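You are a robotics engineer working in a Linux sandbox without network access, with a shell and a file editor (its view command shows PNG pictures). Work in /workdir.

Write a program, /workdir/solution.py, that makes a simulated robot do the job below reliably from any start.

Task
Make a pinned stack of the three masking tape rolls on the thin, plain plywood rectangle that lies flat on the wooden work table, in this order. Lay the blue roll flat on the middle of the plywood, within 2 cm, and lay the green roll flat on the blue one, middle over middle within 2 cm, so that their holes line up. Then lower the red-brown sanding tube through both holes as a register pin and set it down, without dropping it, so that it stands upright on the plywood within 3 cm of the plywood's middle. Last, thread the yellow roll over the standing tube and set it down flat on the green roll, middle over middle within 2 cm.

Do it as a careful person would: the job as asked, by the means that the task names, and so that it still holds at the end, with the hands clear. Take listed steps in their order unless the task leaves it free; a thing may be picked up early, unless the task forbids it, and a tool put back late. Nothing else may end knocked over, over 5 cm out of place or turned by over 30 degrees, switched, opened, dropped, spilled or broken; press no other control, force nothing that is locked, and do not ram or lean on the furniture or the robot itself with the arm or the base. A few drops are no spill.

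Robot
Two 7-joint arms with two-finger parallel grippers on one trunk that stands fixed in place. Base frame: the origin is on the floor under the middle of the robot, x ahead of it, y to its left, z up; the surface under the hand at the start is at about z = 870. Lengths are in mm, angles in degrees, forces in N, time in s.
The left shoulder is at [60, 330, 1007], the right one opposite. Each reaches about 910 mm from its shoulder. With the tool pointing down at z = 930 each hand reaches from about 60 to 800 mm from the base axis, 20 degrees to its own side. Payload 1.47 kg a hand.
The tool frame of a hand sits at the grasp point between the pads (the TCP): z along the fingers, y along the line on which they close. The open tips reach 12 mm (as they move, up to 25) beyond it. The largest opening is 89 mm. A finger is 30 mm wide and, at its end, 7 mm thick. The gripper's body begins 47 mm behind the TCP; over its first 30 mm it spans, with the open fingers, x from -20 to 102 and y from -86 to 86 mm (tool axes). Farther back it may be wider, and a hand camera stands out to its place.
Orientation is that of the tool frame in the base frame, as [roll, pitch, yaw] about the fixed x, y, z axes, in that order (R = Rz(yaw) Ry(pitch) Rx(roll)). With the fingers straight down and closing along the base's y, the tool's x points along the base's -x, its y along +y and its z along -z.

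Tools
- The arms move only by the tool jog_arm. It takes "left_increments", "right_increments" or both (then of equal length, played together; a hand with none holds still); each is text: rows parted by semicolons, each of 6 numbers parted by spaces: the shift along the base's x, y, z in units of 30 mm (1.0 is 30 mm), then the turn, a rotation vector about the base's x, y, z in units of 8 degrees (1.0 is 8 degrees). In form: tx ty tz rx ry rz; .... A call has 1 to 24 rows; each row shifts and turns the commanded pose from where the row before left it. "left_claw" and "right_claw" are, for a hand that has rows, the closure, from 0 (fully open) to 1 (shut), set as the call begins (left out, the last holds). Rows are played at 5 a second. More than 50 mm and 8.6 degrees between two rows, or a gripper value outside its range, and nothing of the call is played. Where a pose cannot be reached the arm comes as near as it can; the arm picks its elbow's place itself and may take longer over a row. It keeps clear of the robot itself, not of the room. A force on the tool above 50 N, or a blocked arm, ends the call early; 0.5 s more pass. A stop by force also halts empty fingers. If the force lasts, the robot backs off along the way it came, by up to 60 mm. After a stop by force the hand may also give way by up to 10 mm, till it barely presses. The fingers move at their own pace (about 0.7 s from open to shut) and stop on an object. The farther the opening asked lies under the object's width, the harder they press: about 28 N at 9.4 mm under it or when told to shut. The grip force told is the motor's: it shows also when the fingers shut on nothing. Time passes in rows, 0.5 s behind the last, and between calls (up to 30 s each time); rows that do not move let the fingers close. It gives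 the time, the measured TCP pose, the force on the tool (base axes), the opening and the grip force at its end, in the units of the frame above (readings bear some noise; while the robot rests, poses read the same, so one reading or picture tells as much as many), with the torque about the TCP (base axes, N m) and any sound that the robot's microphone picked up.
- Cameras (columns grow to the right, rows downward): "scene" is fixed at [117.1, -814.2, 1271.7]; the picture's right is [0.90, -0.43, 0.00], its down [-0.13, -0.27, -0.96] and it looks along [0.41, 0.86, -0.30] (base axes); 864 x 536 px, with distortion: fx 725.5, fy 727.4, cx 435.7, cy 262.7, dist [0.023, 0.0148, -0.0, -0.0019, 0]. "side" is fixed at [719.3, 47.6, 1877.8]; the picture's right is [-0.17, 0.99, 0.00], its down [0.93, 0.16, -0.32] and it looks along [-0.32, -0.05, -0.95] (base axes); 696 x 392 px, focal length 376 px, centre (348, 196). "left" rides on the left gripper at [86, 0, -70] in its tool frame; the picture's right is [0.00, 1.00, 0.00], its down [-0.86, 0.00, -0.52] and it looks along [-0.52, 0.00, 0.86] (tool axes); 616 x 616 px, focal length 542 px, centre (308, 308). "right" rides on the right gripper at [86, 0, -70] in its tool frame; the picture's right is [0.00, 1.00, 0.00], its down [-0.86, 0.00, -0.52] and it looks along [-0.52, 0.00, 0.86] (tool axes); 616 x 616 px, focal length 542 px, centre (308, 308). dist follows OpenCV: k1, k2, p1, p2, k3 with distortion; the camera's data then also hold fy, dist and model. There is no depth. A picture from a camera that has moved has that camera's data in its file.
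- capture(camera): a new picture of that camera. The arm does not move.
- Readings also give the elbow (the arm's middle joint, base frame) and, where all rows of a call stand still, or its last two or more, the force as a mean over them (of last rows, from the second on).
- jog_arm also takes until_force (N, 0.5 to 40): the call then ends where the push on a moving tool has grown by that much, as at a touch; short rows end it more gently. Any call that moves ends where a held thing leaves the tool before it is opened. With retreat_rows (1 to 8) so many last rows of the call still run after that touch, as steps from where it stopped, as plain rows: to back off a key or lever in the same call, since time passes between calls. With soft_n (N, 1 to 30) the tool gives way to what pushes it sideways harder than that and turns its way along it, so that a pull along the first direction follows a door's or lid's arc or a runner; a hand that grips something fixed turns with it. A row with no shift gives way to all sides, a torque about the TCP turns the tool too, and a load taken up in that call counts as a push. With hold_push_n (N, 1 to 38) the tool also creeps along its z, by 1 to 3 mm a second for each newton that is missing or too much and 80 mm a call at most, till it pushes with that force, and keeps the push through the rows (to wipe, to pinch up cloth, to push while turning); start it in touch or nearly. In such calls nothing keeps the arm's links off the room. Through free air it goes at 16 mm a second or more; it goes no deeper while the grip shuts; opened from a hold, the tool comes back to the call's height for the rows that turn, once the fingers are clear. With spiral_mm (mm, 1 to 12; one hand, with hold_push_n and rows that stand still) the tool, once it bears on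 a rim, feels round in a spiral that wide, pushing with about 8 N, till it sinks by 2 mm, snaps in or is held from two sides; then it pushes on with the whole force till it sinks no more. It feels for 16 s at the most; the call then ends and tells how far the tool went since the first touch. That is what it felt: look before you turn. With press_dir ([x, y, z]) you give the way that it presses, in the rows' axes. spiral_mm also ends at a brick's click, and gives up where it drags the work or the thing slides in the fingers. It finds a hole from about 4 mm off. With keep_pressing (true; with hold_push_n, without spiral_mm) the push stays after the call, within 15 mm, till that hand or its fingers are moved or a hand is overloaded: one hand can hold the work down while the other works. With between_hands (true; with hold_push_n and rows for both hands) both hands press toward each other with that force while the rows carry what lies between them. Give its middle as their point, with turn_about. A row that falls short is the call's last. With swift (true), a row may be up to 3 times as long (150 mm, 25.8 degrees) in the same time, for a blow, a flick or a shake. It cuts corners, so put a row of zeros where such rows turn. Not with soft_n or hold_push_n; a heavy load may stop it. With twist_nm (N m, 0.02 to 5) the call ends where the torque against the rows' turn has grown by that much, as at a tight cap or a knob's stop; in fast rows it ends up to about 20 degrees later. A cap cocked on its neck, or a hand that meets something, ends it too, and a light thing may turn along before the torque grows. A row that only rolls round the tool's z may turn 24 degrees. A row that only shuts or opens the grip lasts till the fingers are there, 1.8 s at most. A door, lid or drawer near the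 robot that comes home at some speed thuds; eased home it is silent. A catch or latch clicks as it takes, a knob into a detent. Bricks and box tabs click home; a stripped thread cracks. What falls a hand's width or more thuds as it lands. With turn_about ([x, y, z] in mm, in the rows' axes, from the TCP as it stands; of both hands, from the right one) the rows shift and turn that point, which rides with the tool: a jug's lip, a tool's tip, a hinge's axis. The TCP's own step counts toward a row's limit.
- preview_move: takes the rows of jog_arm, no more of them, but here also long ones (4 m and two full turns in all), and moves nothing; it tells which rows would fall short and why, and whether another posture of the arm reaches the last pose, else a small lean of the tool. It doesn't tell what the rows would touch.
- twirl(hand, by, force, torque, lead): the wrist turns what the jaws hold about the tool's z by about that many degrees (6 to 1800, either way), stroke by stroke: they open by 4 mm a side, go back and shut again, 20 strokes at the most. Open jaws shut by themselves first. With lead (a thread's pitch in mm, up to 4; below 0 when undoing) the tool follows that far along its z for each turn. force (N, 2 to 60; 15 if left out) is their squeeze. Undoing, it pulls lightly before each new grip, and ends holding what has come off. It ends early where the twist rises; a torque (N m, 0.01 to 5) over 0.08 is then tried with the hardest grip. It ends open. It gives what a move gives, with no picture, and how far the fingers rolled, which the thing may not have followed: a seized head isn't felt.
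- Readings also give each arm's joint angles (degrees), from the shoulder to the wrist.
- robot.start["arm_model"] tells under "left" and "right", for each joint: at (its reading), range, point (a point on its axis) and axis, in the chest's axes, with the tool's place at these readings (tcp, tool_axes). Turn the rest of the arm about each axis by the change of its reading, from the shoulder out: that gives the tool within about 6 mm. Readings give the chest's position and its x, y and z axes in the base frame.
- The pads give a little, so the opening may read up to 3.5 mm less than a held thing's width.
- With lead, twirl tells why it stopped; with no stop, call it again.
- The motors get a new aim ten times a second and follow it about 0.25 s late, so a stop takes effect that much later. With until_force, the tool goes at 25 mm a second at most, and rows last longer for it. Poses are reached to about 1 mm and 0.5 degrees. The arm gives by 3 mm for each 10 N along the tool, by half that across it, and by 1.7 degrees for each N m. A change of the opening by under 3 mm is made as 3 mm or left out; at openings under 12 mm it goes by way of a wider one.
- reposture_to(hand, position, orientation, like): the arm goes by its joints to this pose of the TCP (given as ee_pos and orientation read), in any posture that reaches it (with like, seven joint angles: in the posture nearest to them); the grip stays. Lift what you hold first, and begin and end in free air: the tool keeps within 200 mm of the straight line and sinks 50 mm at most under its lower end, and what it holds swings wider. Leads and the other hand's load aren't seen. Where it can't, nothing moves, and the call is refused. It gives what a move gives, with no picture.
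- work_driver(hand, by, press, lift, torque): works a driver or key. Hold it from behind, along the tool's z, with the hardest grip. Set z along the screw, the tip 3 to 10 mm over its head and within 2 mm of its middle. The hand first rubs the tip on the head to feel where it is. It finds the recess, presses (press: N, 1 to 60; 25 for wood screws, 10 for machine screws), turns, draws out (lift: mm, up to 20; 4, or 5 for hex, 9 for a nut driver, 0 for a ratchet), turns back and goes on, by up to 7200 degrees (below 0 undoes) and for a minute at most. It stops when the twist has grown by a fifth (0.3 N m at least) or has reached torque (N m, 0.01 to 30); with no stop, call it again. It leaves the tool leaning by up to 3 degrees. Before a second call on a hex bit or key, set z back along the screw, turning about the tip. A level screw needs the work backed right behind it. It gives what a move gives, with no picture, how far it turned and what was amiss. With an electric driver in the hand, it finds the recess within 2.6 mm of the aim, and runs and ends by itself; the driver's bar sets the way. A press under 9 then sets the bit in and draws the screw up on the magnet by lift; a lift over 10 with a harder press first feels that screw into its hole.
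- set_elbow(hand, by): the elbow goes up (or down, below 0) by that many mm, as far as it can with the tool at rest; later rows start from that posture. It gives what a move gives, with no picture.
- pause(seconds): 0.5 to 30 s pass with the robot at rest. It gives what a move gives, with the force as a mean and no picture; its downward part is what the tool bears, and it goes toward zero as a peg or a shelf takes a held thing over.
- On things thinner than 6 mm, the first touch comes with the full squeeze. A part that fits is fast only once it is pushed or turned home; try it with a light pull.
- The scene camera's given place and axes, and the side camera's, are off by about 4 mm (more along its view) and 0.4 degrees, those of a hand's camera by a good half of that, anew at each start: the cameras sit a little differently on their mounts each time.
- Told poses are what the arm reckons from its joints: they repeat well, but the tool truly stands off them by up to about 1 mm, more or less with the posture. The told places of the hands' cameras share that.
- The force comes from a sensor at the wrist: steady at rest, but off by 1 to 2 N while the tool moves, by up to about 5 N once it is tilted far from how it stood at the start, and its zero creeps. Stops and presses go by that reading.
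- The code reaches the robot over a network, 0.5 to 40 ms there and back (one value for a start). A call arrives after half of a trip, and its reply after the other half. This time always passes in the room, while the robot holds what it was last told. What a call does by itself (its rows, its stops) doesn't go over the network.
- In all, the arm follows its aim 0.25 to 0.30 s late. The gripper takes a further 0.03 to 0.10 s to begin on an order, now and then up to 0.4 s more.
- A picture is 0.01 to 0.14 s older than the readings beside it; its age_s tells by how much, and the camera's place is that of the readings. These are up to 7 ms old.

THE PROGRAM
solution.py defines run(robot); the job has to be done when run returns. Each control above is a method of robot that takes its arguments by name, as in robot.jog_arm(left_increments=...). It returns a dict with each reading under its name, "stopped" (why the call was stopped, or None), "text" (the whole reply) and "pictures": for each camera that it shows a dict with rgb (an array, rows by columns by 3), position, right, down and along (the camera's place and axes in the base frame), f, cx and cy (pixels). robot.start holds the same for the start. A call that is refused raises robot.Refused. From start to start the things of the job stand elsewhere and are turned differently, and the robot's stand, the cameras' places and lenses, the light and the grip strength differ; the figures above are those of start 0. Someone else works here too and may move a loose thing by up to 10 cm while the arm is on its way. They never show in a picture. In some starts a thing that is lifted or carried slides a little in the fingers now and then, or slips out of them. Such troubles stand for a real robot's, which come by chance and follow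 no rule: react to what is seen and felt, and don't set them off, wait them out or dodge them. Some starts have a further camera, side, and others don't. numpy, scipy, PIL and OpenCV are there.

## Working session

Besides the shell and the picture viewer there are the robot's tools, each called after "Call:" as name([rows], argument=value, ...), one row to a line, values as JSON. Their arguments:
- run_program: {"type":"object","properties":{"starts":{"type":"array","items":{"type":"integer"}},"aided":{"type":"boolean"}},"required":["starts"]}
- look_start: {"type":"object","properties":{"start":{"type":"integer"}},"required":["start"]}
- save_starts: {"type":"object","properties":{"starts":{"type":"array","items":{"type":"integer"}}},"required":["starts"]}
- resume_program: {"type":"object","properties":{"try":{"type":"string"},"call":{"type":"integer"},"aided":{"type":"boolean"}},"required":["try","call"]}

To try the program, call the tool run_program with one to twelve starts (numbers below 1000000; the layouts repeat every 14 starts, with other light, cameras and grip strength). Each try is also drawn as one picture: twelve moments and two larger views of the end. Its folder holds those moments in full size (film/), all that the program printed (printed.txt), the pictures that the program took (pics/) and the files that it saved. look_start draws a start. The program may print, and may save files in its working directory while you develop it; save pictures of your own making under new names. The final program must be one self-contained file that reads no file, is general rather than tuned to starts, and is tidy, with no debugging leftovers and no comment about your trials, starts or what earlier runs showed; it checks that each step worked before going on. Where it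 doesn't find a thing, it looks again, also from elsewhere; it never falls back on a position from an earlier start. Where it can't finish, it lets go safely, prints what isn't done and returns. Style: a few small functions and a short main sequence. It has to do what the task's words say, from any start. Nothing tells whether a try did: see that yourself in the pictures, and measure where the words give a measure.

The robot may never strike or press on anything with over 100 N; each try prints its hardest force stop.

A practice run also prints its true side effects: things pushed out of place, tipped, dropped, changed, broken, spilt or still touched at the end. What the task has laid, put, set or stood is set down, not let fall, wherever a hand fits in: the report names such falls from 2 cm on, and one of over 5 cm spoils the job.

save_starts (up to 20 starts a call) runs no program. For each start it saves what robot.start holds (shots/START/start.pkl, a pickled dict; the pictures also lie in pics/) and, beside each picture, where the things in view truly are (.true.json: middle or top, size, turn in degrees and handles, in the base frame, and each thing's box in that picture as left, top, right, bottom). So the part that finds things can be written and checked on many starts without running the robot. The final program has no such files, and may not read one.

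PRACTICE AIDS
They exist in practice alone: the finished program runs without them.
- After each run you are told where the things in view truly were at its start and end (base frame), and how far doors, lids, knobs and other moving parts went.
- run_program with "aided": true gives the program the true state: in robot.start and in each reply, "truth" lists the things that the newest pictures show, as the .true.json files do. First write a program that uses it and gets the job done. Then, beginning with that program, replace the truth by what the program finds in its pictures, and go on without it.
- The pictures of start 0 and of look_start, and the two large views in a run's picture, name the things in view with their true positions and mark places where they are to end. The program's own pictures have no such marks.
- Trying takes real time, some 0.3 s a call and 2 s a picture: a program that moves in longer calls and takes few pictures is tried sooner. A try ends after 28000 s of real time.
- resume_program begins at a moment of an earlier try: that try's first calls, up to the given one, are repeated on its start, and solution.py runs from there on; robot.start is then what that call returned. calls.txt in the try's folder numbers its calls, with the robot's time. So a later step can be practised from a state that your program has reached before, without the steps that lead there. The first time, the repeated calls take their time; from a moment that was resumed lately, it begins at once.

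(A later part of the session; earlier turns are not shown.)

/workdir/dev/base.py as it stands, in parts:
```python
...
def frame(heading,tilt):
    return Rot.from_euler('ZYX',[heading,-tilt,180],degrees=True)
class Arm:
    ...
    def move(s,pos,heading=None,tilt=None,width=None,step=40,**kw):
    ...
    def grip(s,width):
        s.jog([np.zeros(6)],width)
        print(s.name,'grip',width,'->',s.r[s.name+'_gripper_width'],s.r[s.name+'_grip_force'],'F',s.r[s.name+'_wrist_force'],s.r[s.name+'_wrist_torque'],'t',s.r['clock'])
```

View /workdir/dev/g.png

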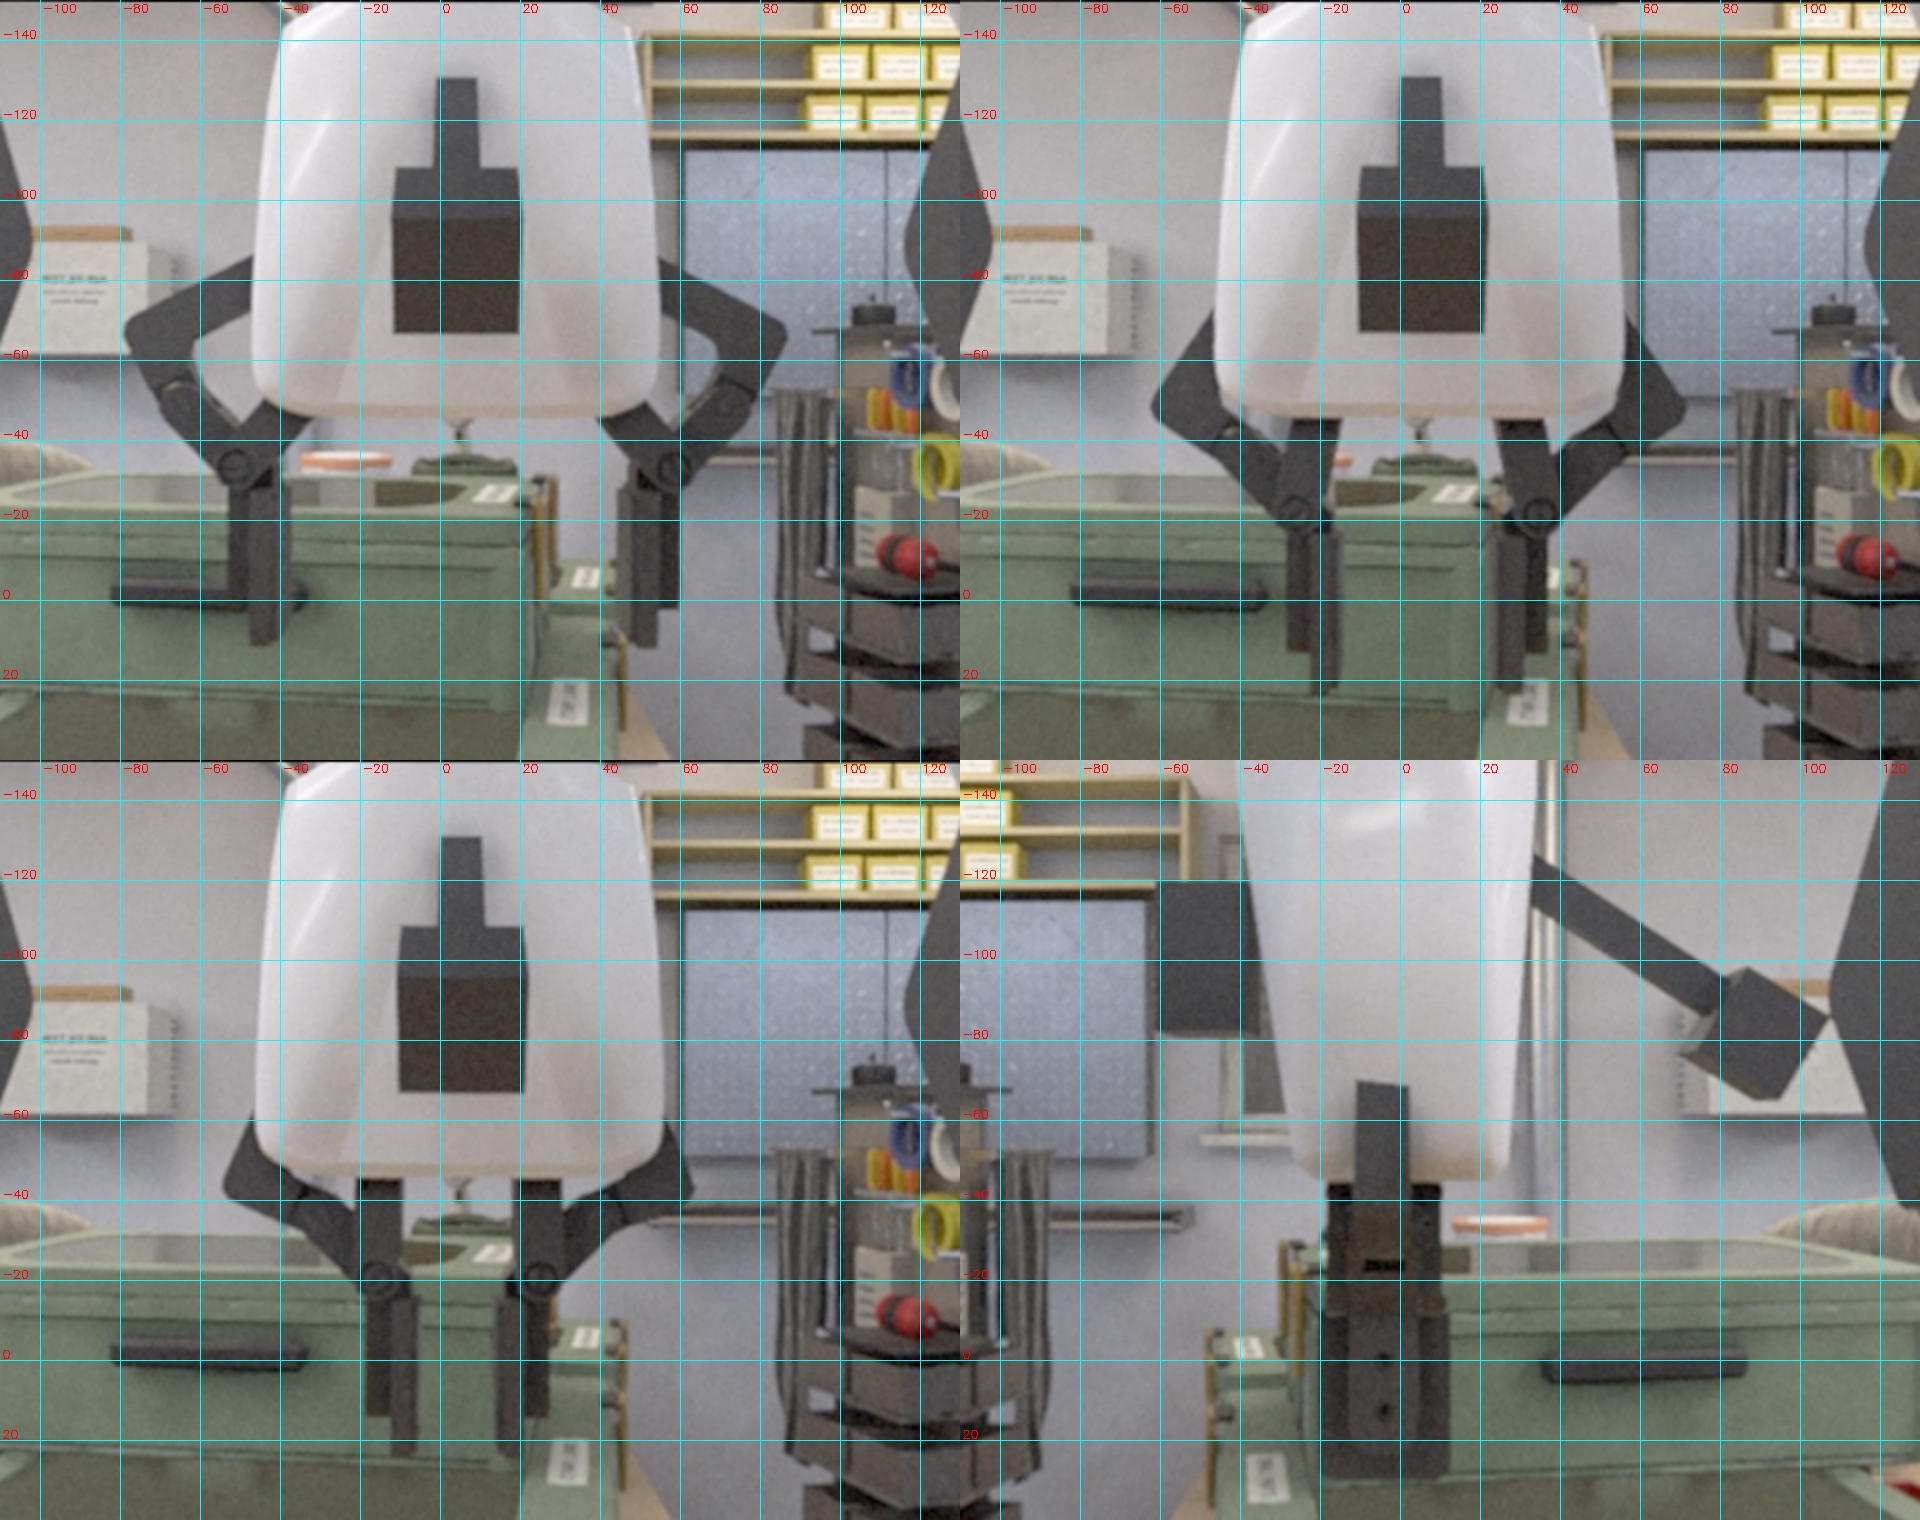

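View /workdir/dev/a.png

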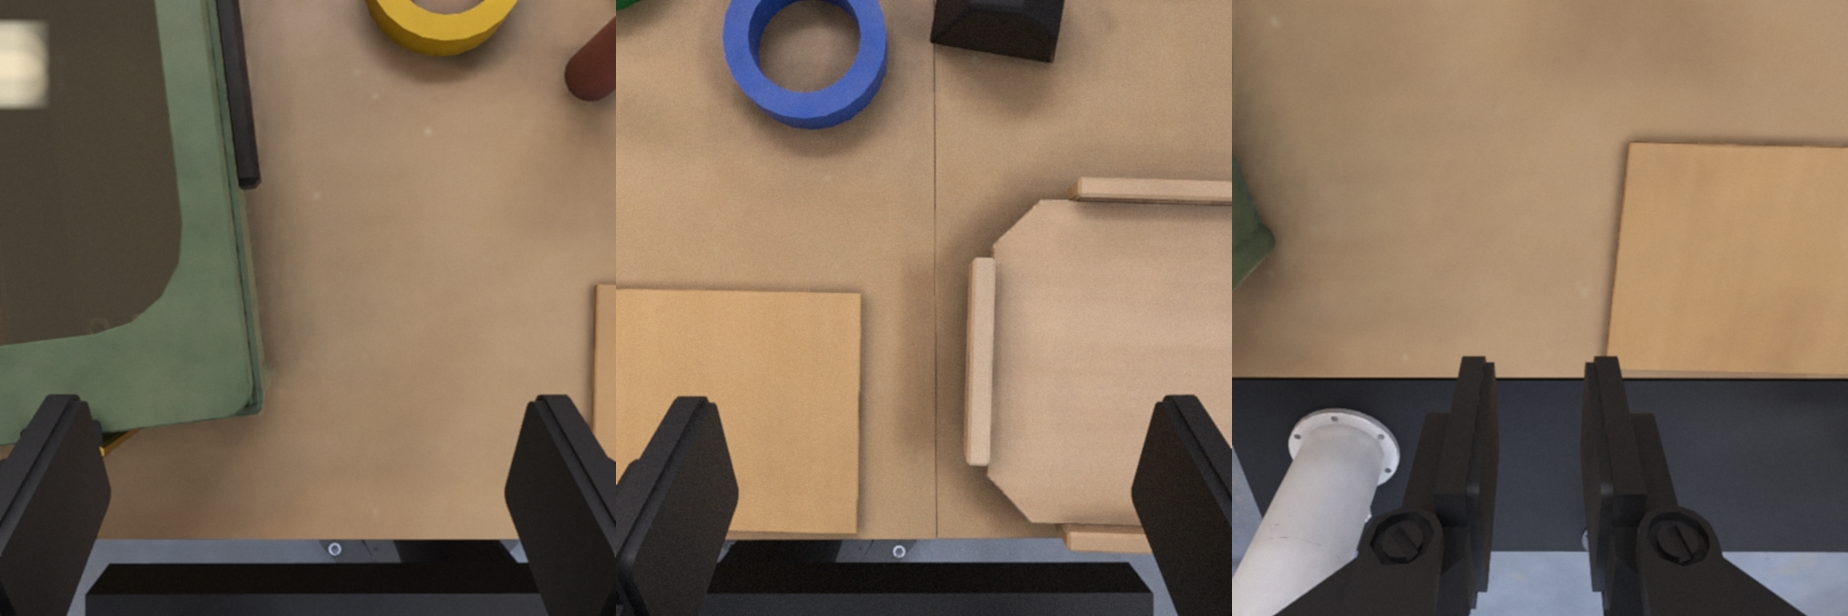

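```bash
cd /workdir; cat > dev/clear.py <<'E'
import numpy as np,sys
sys.path.insert(0,'dev')
from base import frame
from scipy.spatial import ConvexHull, Delaunay
def hullpts(V,step=1.0):
    V=np.array(V,float); lo,hi=V.min(0),V.max(0)
    G=np.stack(np.meshgrid(*[np.arange(a,b+step,step) for a,b in zip(lo,hi)]),-1).reshape(-1,3)
    return np.vstack([V,G[Delaunay(V).find_simplex(G)>=0]])
def gripper(w,hull):
    g=w/2; zt=25-max(0,w-20)*0.04
    m=lambda L:[(s*x,y,z) for x,y,z in L for s in(1,-1)]
    pad=[(16,g,zt),(16,g+7,zt),(16,g,zt-41),(16,g+7,zt-41)]
    back=[(9,g+13,zt-10),(9,g+7,zt-10),(9,g+13,zt-45),(9,g+7,zt-45)]
    diag=[(14,g+14,zt-41),(14,g+4,zt-45),(9,g+31,zt-57),(9,g+22,zt-66)]
    kn=[(7,g+28,zt-57),(7,g+48,zt-66),(7,g+40,zt-87),(7,g+22,zt-66)]
    body=[(25,51,-47),(25,0,-47),(38,45,-150),(38,0,-150)]
    parts=[pad+back+diag,kn,body] if hull else [pad,back,diag,kn,body]
    return np.vstack([hullpts(m(p),1.5) for p in parts])
for hull in (0,1):
  for w in (21,28):
    G=gripper(w,hull)
    for th in (0,20,31,38,45,52):
        R=frame(0,th).as_matrix(); s,c=np.sin(np.radians(th)),np.cos(np.radians(th))
        out=[]
        for low in (19,):
            tipd=low-15*s   # depth of tip centre under the roll's top
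            # contact middle at x=0
            a=min(15*c, 1e9) if tipd>15*s else tipd/max(s,1e-6)*c
            b=-15*c-low*s/c
            tip=np.array([-(a+b)/2,0,-tipd]); tcp=tip-25*R[:,2]
            P=G@R.T+tcp   # +y tool = -y base -> roll centre at y=-45
            for off in (0,6,12):
                best=-99
                for ang in range(-90,91,10):
                    cx,cy=off*np.sin(np.radians(ang)),-45-off*np.cos(np.radians(ang))
                    dr=np.hypot(P[:,0]-cx,P[:,1]-cy)-18.5; dz=P[:,2]-38
                    d=np.where((dr>0)&(dz>0),np.hypot(dr,dz),np.maximum(dr,dz)).min()
                    if d>best: best,ba=d,ang
                out.append(f'off{off}: {best:5.1f} @{ba}')
        print('hull',hull,'w',w,'tilt',th,'tip x %.1f'%tip[0],'tcp',tcp.round(1),out)
E
python3 dev/clear.py
```

```text
hull 0 w 21 tilt 0 tip x -0.0 tcp [-0.  0.  6.] ['off0:  -6.0 @-90', 'off6:  -3.0 @0', 'off12:   0.0 @0']
hull 0 w 21 tilt 20 tip x 3.5 tcp [-5.1  0.   9.6] ['off0:  -3.6 @-90', 'off6:  -0.5 @0', 'off12:   4.0 @40']
hull 0 w 21 tilt 31 tip x 5.7 tcp [-7.2  0.  10.2] ['off0:  -1.8 @-90', 'off6:   3.4 @40', 'off12:   9.3 @50']
hull 0 w 21 tilt 38 tip x 7.4 tcp [-8.   0.   9.9] ['off0:   0.3 @-90', 'off6:   6.3 @50', 'off12:  12.2 @40']
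hull 0 w 21 tilt 45 tip x 10.6 tcp [-7.1  0.   9.3] ['off0:   2.0 @-90', 'off6:   7.7 @30', 'off12:  13.4 @30']
hull 0 w 21 tilt 52 tip x 14.0 tcp [-5.7  0.   8.2] ['off0:   3.0 @-90', 'off6:   8.5 @20', 'off12:  14.0 @20']
hull 0 w 28 tilt 0 tip x -0.0 tcp [-0.  0.  6.] ['off0:  -8.0 @-90', 'off6:  -5.0 @0', 'off12:  -2.0 @0']
hull 0 w 28 tilt 20 tip x 3.5 tcp [-5.1  0.   9.6] ['off0:  -5.1 @-90', 'off6:  -1.9 @30', 'off12:   1.9 @40']
hull 0 w 28 tilt 31 tip x 5.7 tcp [-7.2  0.  10.2] ['off0:  -3.2 @-90', 'off6:   1.0 @50', 'off12:   7.0 @50']
hull 0 w 28 tilt 38 tip x 7.4 tcp [-8.   0.   9.9] ['off0:  -1.6 @-90', 'off6:   4.1 @40', 'off12:   9.5 @30']
hull 0 w 28 tilt 45 tip x 10.6 tcp [-7.1  0.   9.3] ['off0:  -0.5 @-90', 'off6:   5.1 @20', 'off12:  10.4 @20']
hull 0 w 28 tilt 52 tip x 14.0 tcp [-5.7  0.   8.2] ['off0:  -0.5 @-90', 'off6:   5.4 @10', 'off12:  10.8 @20']
hull 1 w 21 tilt 0 tip x -0.0 tcp [-0.  0.  6.] ['off0:  -9.5 @-90', 'off6:  -6.0 @-30', 'off12:  -1.5 @-20']
hull 1 w 21 tilt 20 tip x 3.5 tcp [-5.1  0.   9.6] ['off0:  -8.2 @-90', 'off6:  -3.5 @20', 'off12:   1.4 @40']
hull 1 w 21 tilt 31 tip x 5.7 tcp [-7.2  0.  10.2] ['off0:  -6.5 @-90', 'off6:  -0.5 @30', 'off12:   5.5 @30']
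hull 1 w 21 tilt 38 tip x 7.4 tcp [-8.   0.   9.9] ['off0:  -4.8 @-90', 'off6:   1.2 @40', 'off12:   7.2 @40']
hull 1 w 21 tilt 45 tip x 10.6 tcp [-7.1  0.   9.3] ['off0:  -4.1 @-90', 'off6:   1.8 @30', 'off12:   7.8 @30']
hull 1 w 21 tilt 52 tip x 14.0 tcp [-5.7  0.   8.2] ['off0:  -4.1 @-90', 'off6:   1.9 @20', 'off12:   7.9 @20']
hull 1 w 28 tilt 0 tip x -0.0 tcp [-0.  0.  6.] ['off0: -13.0 @-90', 'off6:  -8.5 @0', 'off12:  -4.0 @0']
hull 1 w 28 tilt 20 tip x 3.5 tcp [-5.1  0.   9.6] ['off0: -11.1 @-90', 'off6:  -6.4 @30', 'off12:  -0.8 @40']
hull 1 w 28 tilt 31 tip x 5.7 tcp [-7.2  0.  10.2] ['off0:  -9.0 @-90', 'off6:  -3.4 @40', 'off12:   2.6 @40']
hull 1 w 28 tilt 38 tip x 7.4 tcp [-8.   0.   9.9] ['off0:  -7.6 @-90', 'off6:  -1.6 @30', 'off12:   4.4 @30']
hull 1 w 28 tilt 45 tip x 10.6 tcp [-7.1  0.   9.3] ['off0:  -7.2 @-90', 'off6:  -1.2 @30', 'off12:   4.8 @30']
hull 1 w 28 tilt 52 tip x 14.0 tcp [-5.7  0.   8.2] ['off0:  -7.2 @-90', 'off6:  -1.2 @30', 'off12:   4.8 @30']
```

```bash
cd /workdir; cat > dev/col.py <<'E'
import pickle,json,glob,numpy as np,cv2
def proj(p,P):
    d=P-p['position']; z=d@p['along']
    return np.stack([p['cx']+p['f']*(d@p['right'])/z,p['cy']+p['f']*(d@p['down'])/z],-1)
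for i in range(20):
    s=pickle.load(open(f'shots/{i}/start.pkl','rb'))
    for cam in ('left','right'):
        p=s['pictures'][cam]; im=cv2.GaussianBlur(p['rgb'],(0,0),1.5)
        hsv=cv2.cvtColor(im.astype(np.float32)/255,cv2.COLOR_RGB2HSV)
        line=f'{i} {cam} med {np.median(hsv.reshape(-1,3),0).round(2)}'
        for t in json.load(open(f'shots/{i}/pics/000_{cam}.true.json'))['things']:
            c=np.array(t['centre'])
            if 'roll' in t['name']:
                a=np.linspace(0,6.28,30); P=c+np.c_[46*np.cos(a),46*np.sin(a),12+0*a]
            elif 'sleeve' in t['name']: P=c+np.c_[0*np.arange(-45,0,3),0*np.arange(-45,0,3),np.arange(-45,0,3)]
            elif 'plywood' in t['name']: P=c+np.random.uniform(-50,50,(30,3))*[1,1,0]
            else: continue
            uv=proj(p,P).round().astype(int); ok=(uv>=0).all(1)&(uv<616).all(1)
            if ok.sum()<12: continue
            v=hsv[uv[ok,1],uv[ok,0]]; v[:,0]=(v[:,0]+60)%360-60
            line+=f" |{t['name'][:4]} "+' '.join('%.2f'%x if k else '%.0f'%x for k,x in enumerate(np.median(v,0)))
        print(line)
E
python3 dev/col.py
```

```text
0 left med [32.38  0.36  0.58] |mask 131 0.36 0.36 |mask 121 0.37 0.51 |sand 10 0.86 0.03 |mask 43 0.69 0.82
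0 right med [27.69  0.47  0.6 ] |mask 230 0.40 0.50 |plyw 29 0.52 0.67 |mask 106 0.44 0.41
1 left med [34.17  0.28  0.6 ] |mask 133 0.41 0.53 |sand 6 0.42 0.35 |mask 46 0.65 0.80
1 right med [30.4   0.34  0.85] |mask 226 0.49 0.83 |plyw 32 0.42 0.90 |mask 124 0.36 0.65
2 left med [30.61  0.33  0.55] |mask 33 0.41 0.28 |sand 9 0.56 0.27 |mask 43 0.67 0.70
2 right med [29.43  0.35  0.67] |mask 227 0.50 0.65 |plyw 32 0.43 0.71 |mask 127 0.36 0.47 |sand -60 0.05 0.09
3 left med [32.86  0.28  0.57] |mask 43 0.21 0.15 |mask 43 0.69 0.90
3 right med [2.2105e+02 1.5000e-01 5.9000e-01]
4 left med [33.95  0.39  0.45] |mask 113 0.39 0.44 |sand 11 0.54 0.25 |mask 43 0.76 0.72
4 right med [34.    0.37  0.67] |mask 225 0.46 0.66 |plyw 34 0.45 0.77 |mask 113 0.37 0.54 |mask 33 0.29 0.15
5 left med [31.69  0.37  0.65] |mask 81 0.28 0.18 |sand 8 0.49 0.32 |mask 43 0.73 0.88
5 right med [32.09  0.35  0.71] |mask 224 0.47 0.65
6 left med [31.76  0.31  0.59] |mask 125 0.20 0.13 |mask 131 0.40 0.49 |sand 9 0.51 0.29 |mask 44 0.65 0.76
6 right med [31.76  0.31  0.62] |mask 226 0.54 0.63 |plyw 33 0.38 0.69 |mask 133 0.38 0.41 |sand 8 0.50 0.29
7 left med [32.61  0.34  0.38] |mask 125 0.45 0.38 |sand 10 0.53 0.22 |mask 43 0.72 0.67
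7 right med [31.7   0.33  0.59]
8 left med [31.36  0.4   0.48] |plyw 31 0.48 0.71 |mask 113 0.37 0.48 |sand 9 0.55 0.28 |mask 41 0.73 0.79
8 right med [29.19  0.38  0.73] |mask 228 0.46 0.67 |plyw 30 0.45 0.80 |mask 119 0.36 0.54 |mask 32 0.24 0.14
9 left med [31.91  0.32  0.4 ] |mask 40 0.13 0.11 |mask 126 0.38 0.49 |sand 6 0.47 0.25 |mask 43 0.68 0.74
9 right med [29.54  0.37  0.7 ] |mask 227 0.48 0.64 |plyw 31 0.44 0.73 |mask 22 0.24 0.14
10 left med [30.77  0.36  0.44] |mask 32 0.22 0.12 |plyw 31 0.46 0.67 |mask 123 0.35 0.39 |sand 4 0.44 0.25 |mask 42 0.71 0.75
10 right med [60.    0.14  0.45]
11 left med [32.73  0.36  0.63] |plyw 33 0.45 0.82 |mask 119 0.37 0.62 |sand 7 0.49 0.35 |mask 43 0.68 0.94
11 right med [28.15  0.32  0.66]
12 left med [34.43  0.39  0.59] |mask 116 0.42 0.48 |sand 10 0.47 0.31 |mask 44 0.73 0.76
12 right med [32.73  0.4   0.66] |mask 226 0.46 0.58 |plyw 33 0.47 0.71 |mask 113 0.38 0.43
13 left med [37.33  0.25  0.46] |mask 60 0.15 0.14 |plyw 37 0.37 0.77 |mask 135 0.42 0.55 |sand 8 0.43 0.29 |mask 47 0.68 0.77
13 right med [31.36  0.3   0.6 ] |mask 226 0.53 0.63 |plyw 33 0.40 0.64 |mask 133 0.41 0.44 |mask 24 0.16 0.13
14 left med [32.    0.35  0.49] |mask 132 0.35 0.35 |mask 122 0.35 0.47 |sand 0 0.80 0.02 |mask 43 0.69 0.75
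14 right med [31.72  0.39  0.67] |mask 227 0.45 0.60 |plyw 32 0.45 0.75 |mask 118 0.38 0.50
15 left med [30.91  0.37  0.42] |mask 33 0.29 0.12 |sand 11 0.53 0.24 |mask 42 0.72 0.75
15 right med [32.57  0.35  0.65] |mask 226 0.50 0.59 |plyw 33 0.42 0.76 |mask 126 0.38 0.47
16 left med [30.    0.39  0.65] |mask 34 0.38 0.30 |sand 10 0.58 0.28 |mask 41 0.71 0.71
16 right med [30.    0.37  0.65] |mask 227 0.49 0.63 |plyw 31 0.45 0.69 |mask 124 0.37 0.50 |sand 17 0.21 0.13
17 left med [32.07  0.35  0.61] |mask 33 0.19 0.13 |plyw 32 0.44 0.71 |mask 122 0.39 0.51 |mask 44 0.72 0.81
17 right med [2.22e+02 9.00e-02 7.40e-01]
18 left med [31.87  0.41  0.51] |mask 225 0.14 0.09 |plyw 33 0.48 0.63 |mask 113 0.40 0.42 |sand 10 0.55 0.25 |mask 42 0.76 0.69
18 right med [32.81  0.36  0.65] |mask 226 0.47 0.62 |plyw 33 0.43 0.73 |mask 116 0.35 0.50 |mask 27 0.26 0.14
19 left med [33.64  0.3   0.5 ] |mask 129 0.20 0.12 |sand 9 0.52 0.24 |mask 45 0.68 0.74
19 right med [30.    0.34  0.66] |mask 225 0.50 0.62
```

```bash
cd /workdir; python3 - <<'E'
import pickle
for i in range(20):
    s=pickle.load(open(f'shots/{i}/start.pkl','rb'))
    print(i,[(c,p['f'],p.get('model'),p['rgb'].shape[:2]) for c,p in s['pictures'].items()])
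E
cat dev/base.py > solution.py; cat >> solution.py <<'E'
def run(robot):
    L,R=Arm(robot,'left'),Arm(robot,'right')
    L.move([410,200,1340],0,40)
    R.move([410,-200,1340],0,40)
    robot.capture(camera='left'); robot.capture(camera='right')
    L.grip(20); R.grip(20)
    robot.capture(camera='left'); robot.capture(camera='right')
E
```

```text
0 [('scene', 725.5, 'radial', (536, 864)), ('right', 542.5, None, (616, 616)), ('left', 542.5, None, (616, 616)), ('side', 375.8, None, (392, 696))]
1 [('scene', 599.3, 'radial', (536, 864)), ('right', 542.5, None, (616, 616)), ('left', 542.5, None, (616, 616)), ('side', 538.5, None, (392, 696))]
2 [('scene', 725.5, 'radial', (536, 864)), ('right', 542.5, None, (616, 616)), ('left', 542.5, None, (616, 616)), ('side', 397.0, None, (392, 696))]
3 [('scene', 723.0, 'radial', (536, 864)), ('right', 542.5, None, (616, 616)), ('left', 542.5, None, (616, 616)), ('side', 479.5, None, (392, 696))]
4 [('scene', 725.5, 'radial', (536, 864)), ('right', 542.5, None, (616, 616)), ('left', 542.5, None, (616, 616)), ('side', 369.7, None, (392, 696))]
5 [('scene', 725.5, 'radial', (536, 864)), ('right', 542.5, None, (616, 616)), ('left', 542.5, None, (616, 616)), ('side', 538.5, None, (392, 696))]
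6 [('scene', 685.3, 'radial', (536, 864)), ('right', 542.5, None, (616, 616)), ('left', 542.5, None, (616, 616)), ('side', 379.9, None, (392, 696))]
7 [('scene', 643.7, 'radial', (536, 864)), ('right', 542.5, None, (616, 616)), ('left', 542.5, None, (616, 616)), ('side', 355.3, None, (392, 696))]
8 [('scene', 672.3, 'radial', (536, 864)), ('right', 542.5, None, (616, 616)), ('left', 542.5, None, (616, 616)), ('side', 426.9, None, (392, 696))]
9 [('scene', 725.5, 'radial', (536, 864)), ('right', 542.5, None, (616, 616)), ('left', 542.5, None, (616, 616)), ('side', 359.8, None, (392, 696))]
10 [('scene', 725.5, 'radial', (536, 864)), ('right', 542.5, None, (616, 616)), ('left', 542.5, None, (616, 616)), ('side', 380.2, None, (392, 696))]
11 [('scene', 725.5, 'radial', (536, 864)), ('right', 542.5, None, (616, 616)), ('left', 542.5, None, (616, 616)), ('side', 432.5, None, (392, 696))]
12 [('scene', 716.6, 'radial', (536, 864)), ('right', 542.5, None, (616, 616)), ('left', 542.5, None, (616, 616)), ('side', 379.5, None, (392, 696))]
13 [('scene', 725.5, 'radial', (536, 864)), ('right', 542.5, None, (616, 616)), ('left', 542.5, None, (616, 616)), ('side', 371.0, None, (392, 696))]
14 [('scene', 725.5, 'radial', (536, 864)), ('right', 542.5, None, (616, 616)), ('left', 542.5, None, (616, 616)), ('side', 376.8, None, (392, 696))]
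15 [('scene', 626.8, 'radial', (536, 864)), ('right', 542.5, None, (616, 616)), ('left', 542.5, None, (616, 616)), ('side', 382.2, None, (392, 696))]
16 [('scene', 725.5, 'radial', (536, 864)), ('right', 542.5, None, (616, 616)), ('left', 542.5, None, (616, 616)), ('side', 414.5, None, (392, 696))]
17 [('scene', 725.5, 'radial', (536, 864)), ('right', 542.5, None, (616, 616)), ('left', 542.5, None, (616, 616)), ('side', 538.5, None, (392, 696))]
18 [('scene', 725.5, 'radial', (536, 864)), ('right', 542.5, None, (616, 616)), ('left', 542.5, None, (616, 616)), ('side', 505.4, None, (392, 696))]
19 [('scene', 725.5, 'radial', (536, 864)), ('right', 542.5, None, (616, 616)), ('left', 542.5, None, (616, 616)), ('side', 469.8, None, (392, 696))]
```

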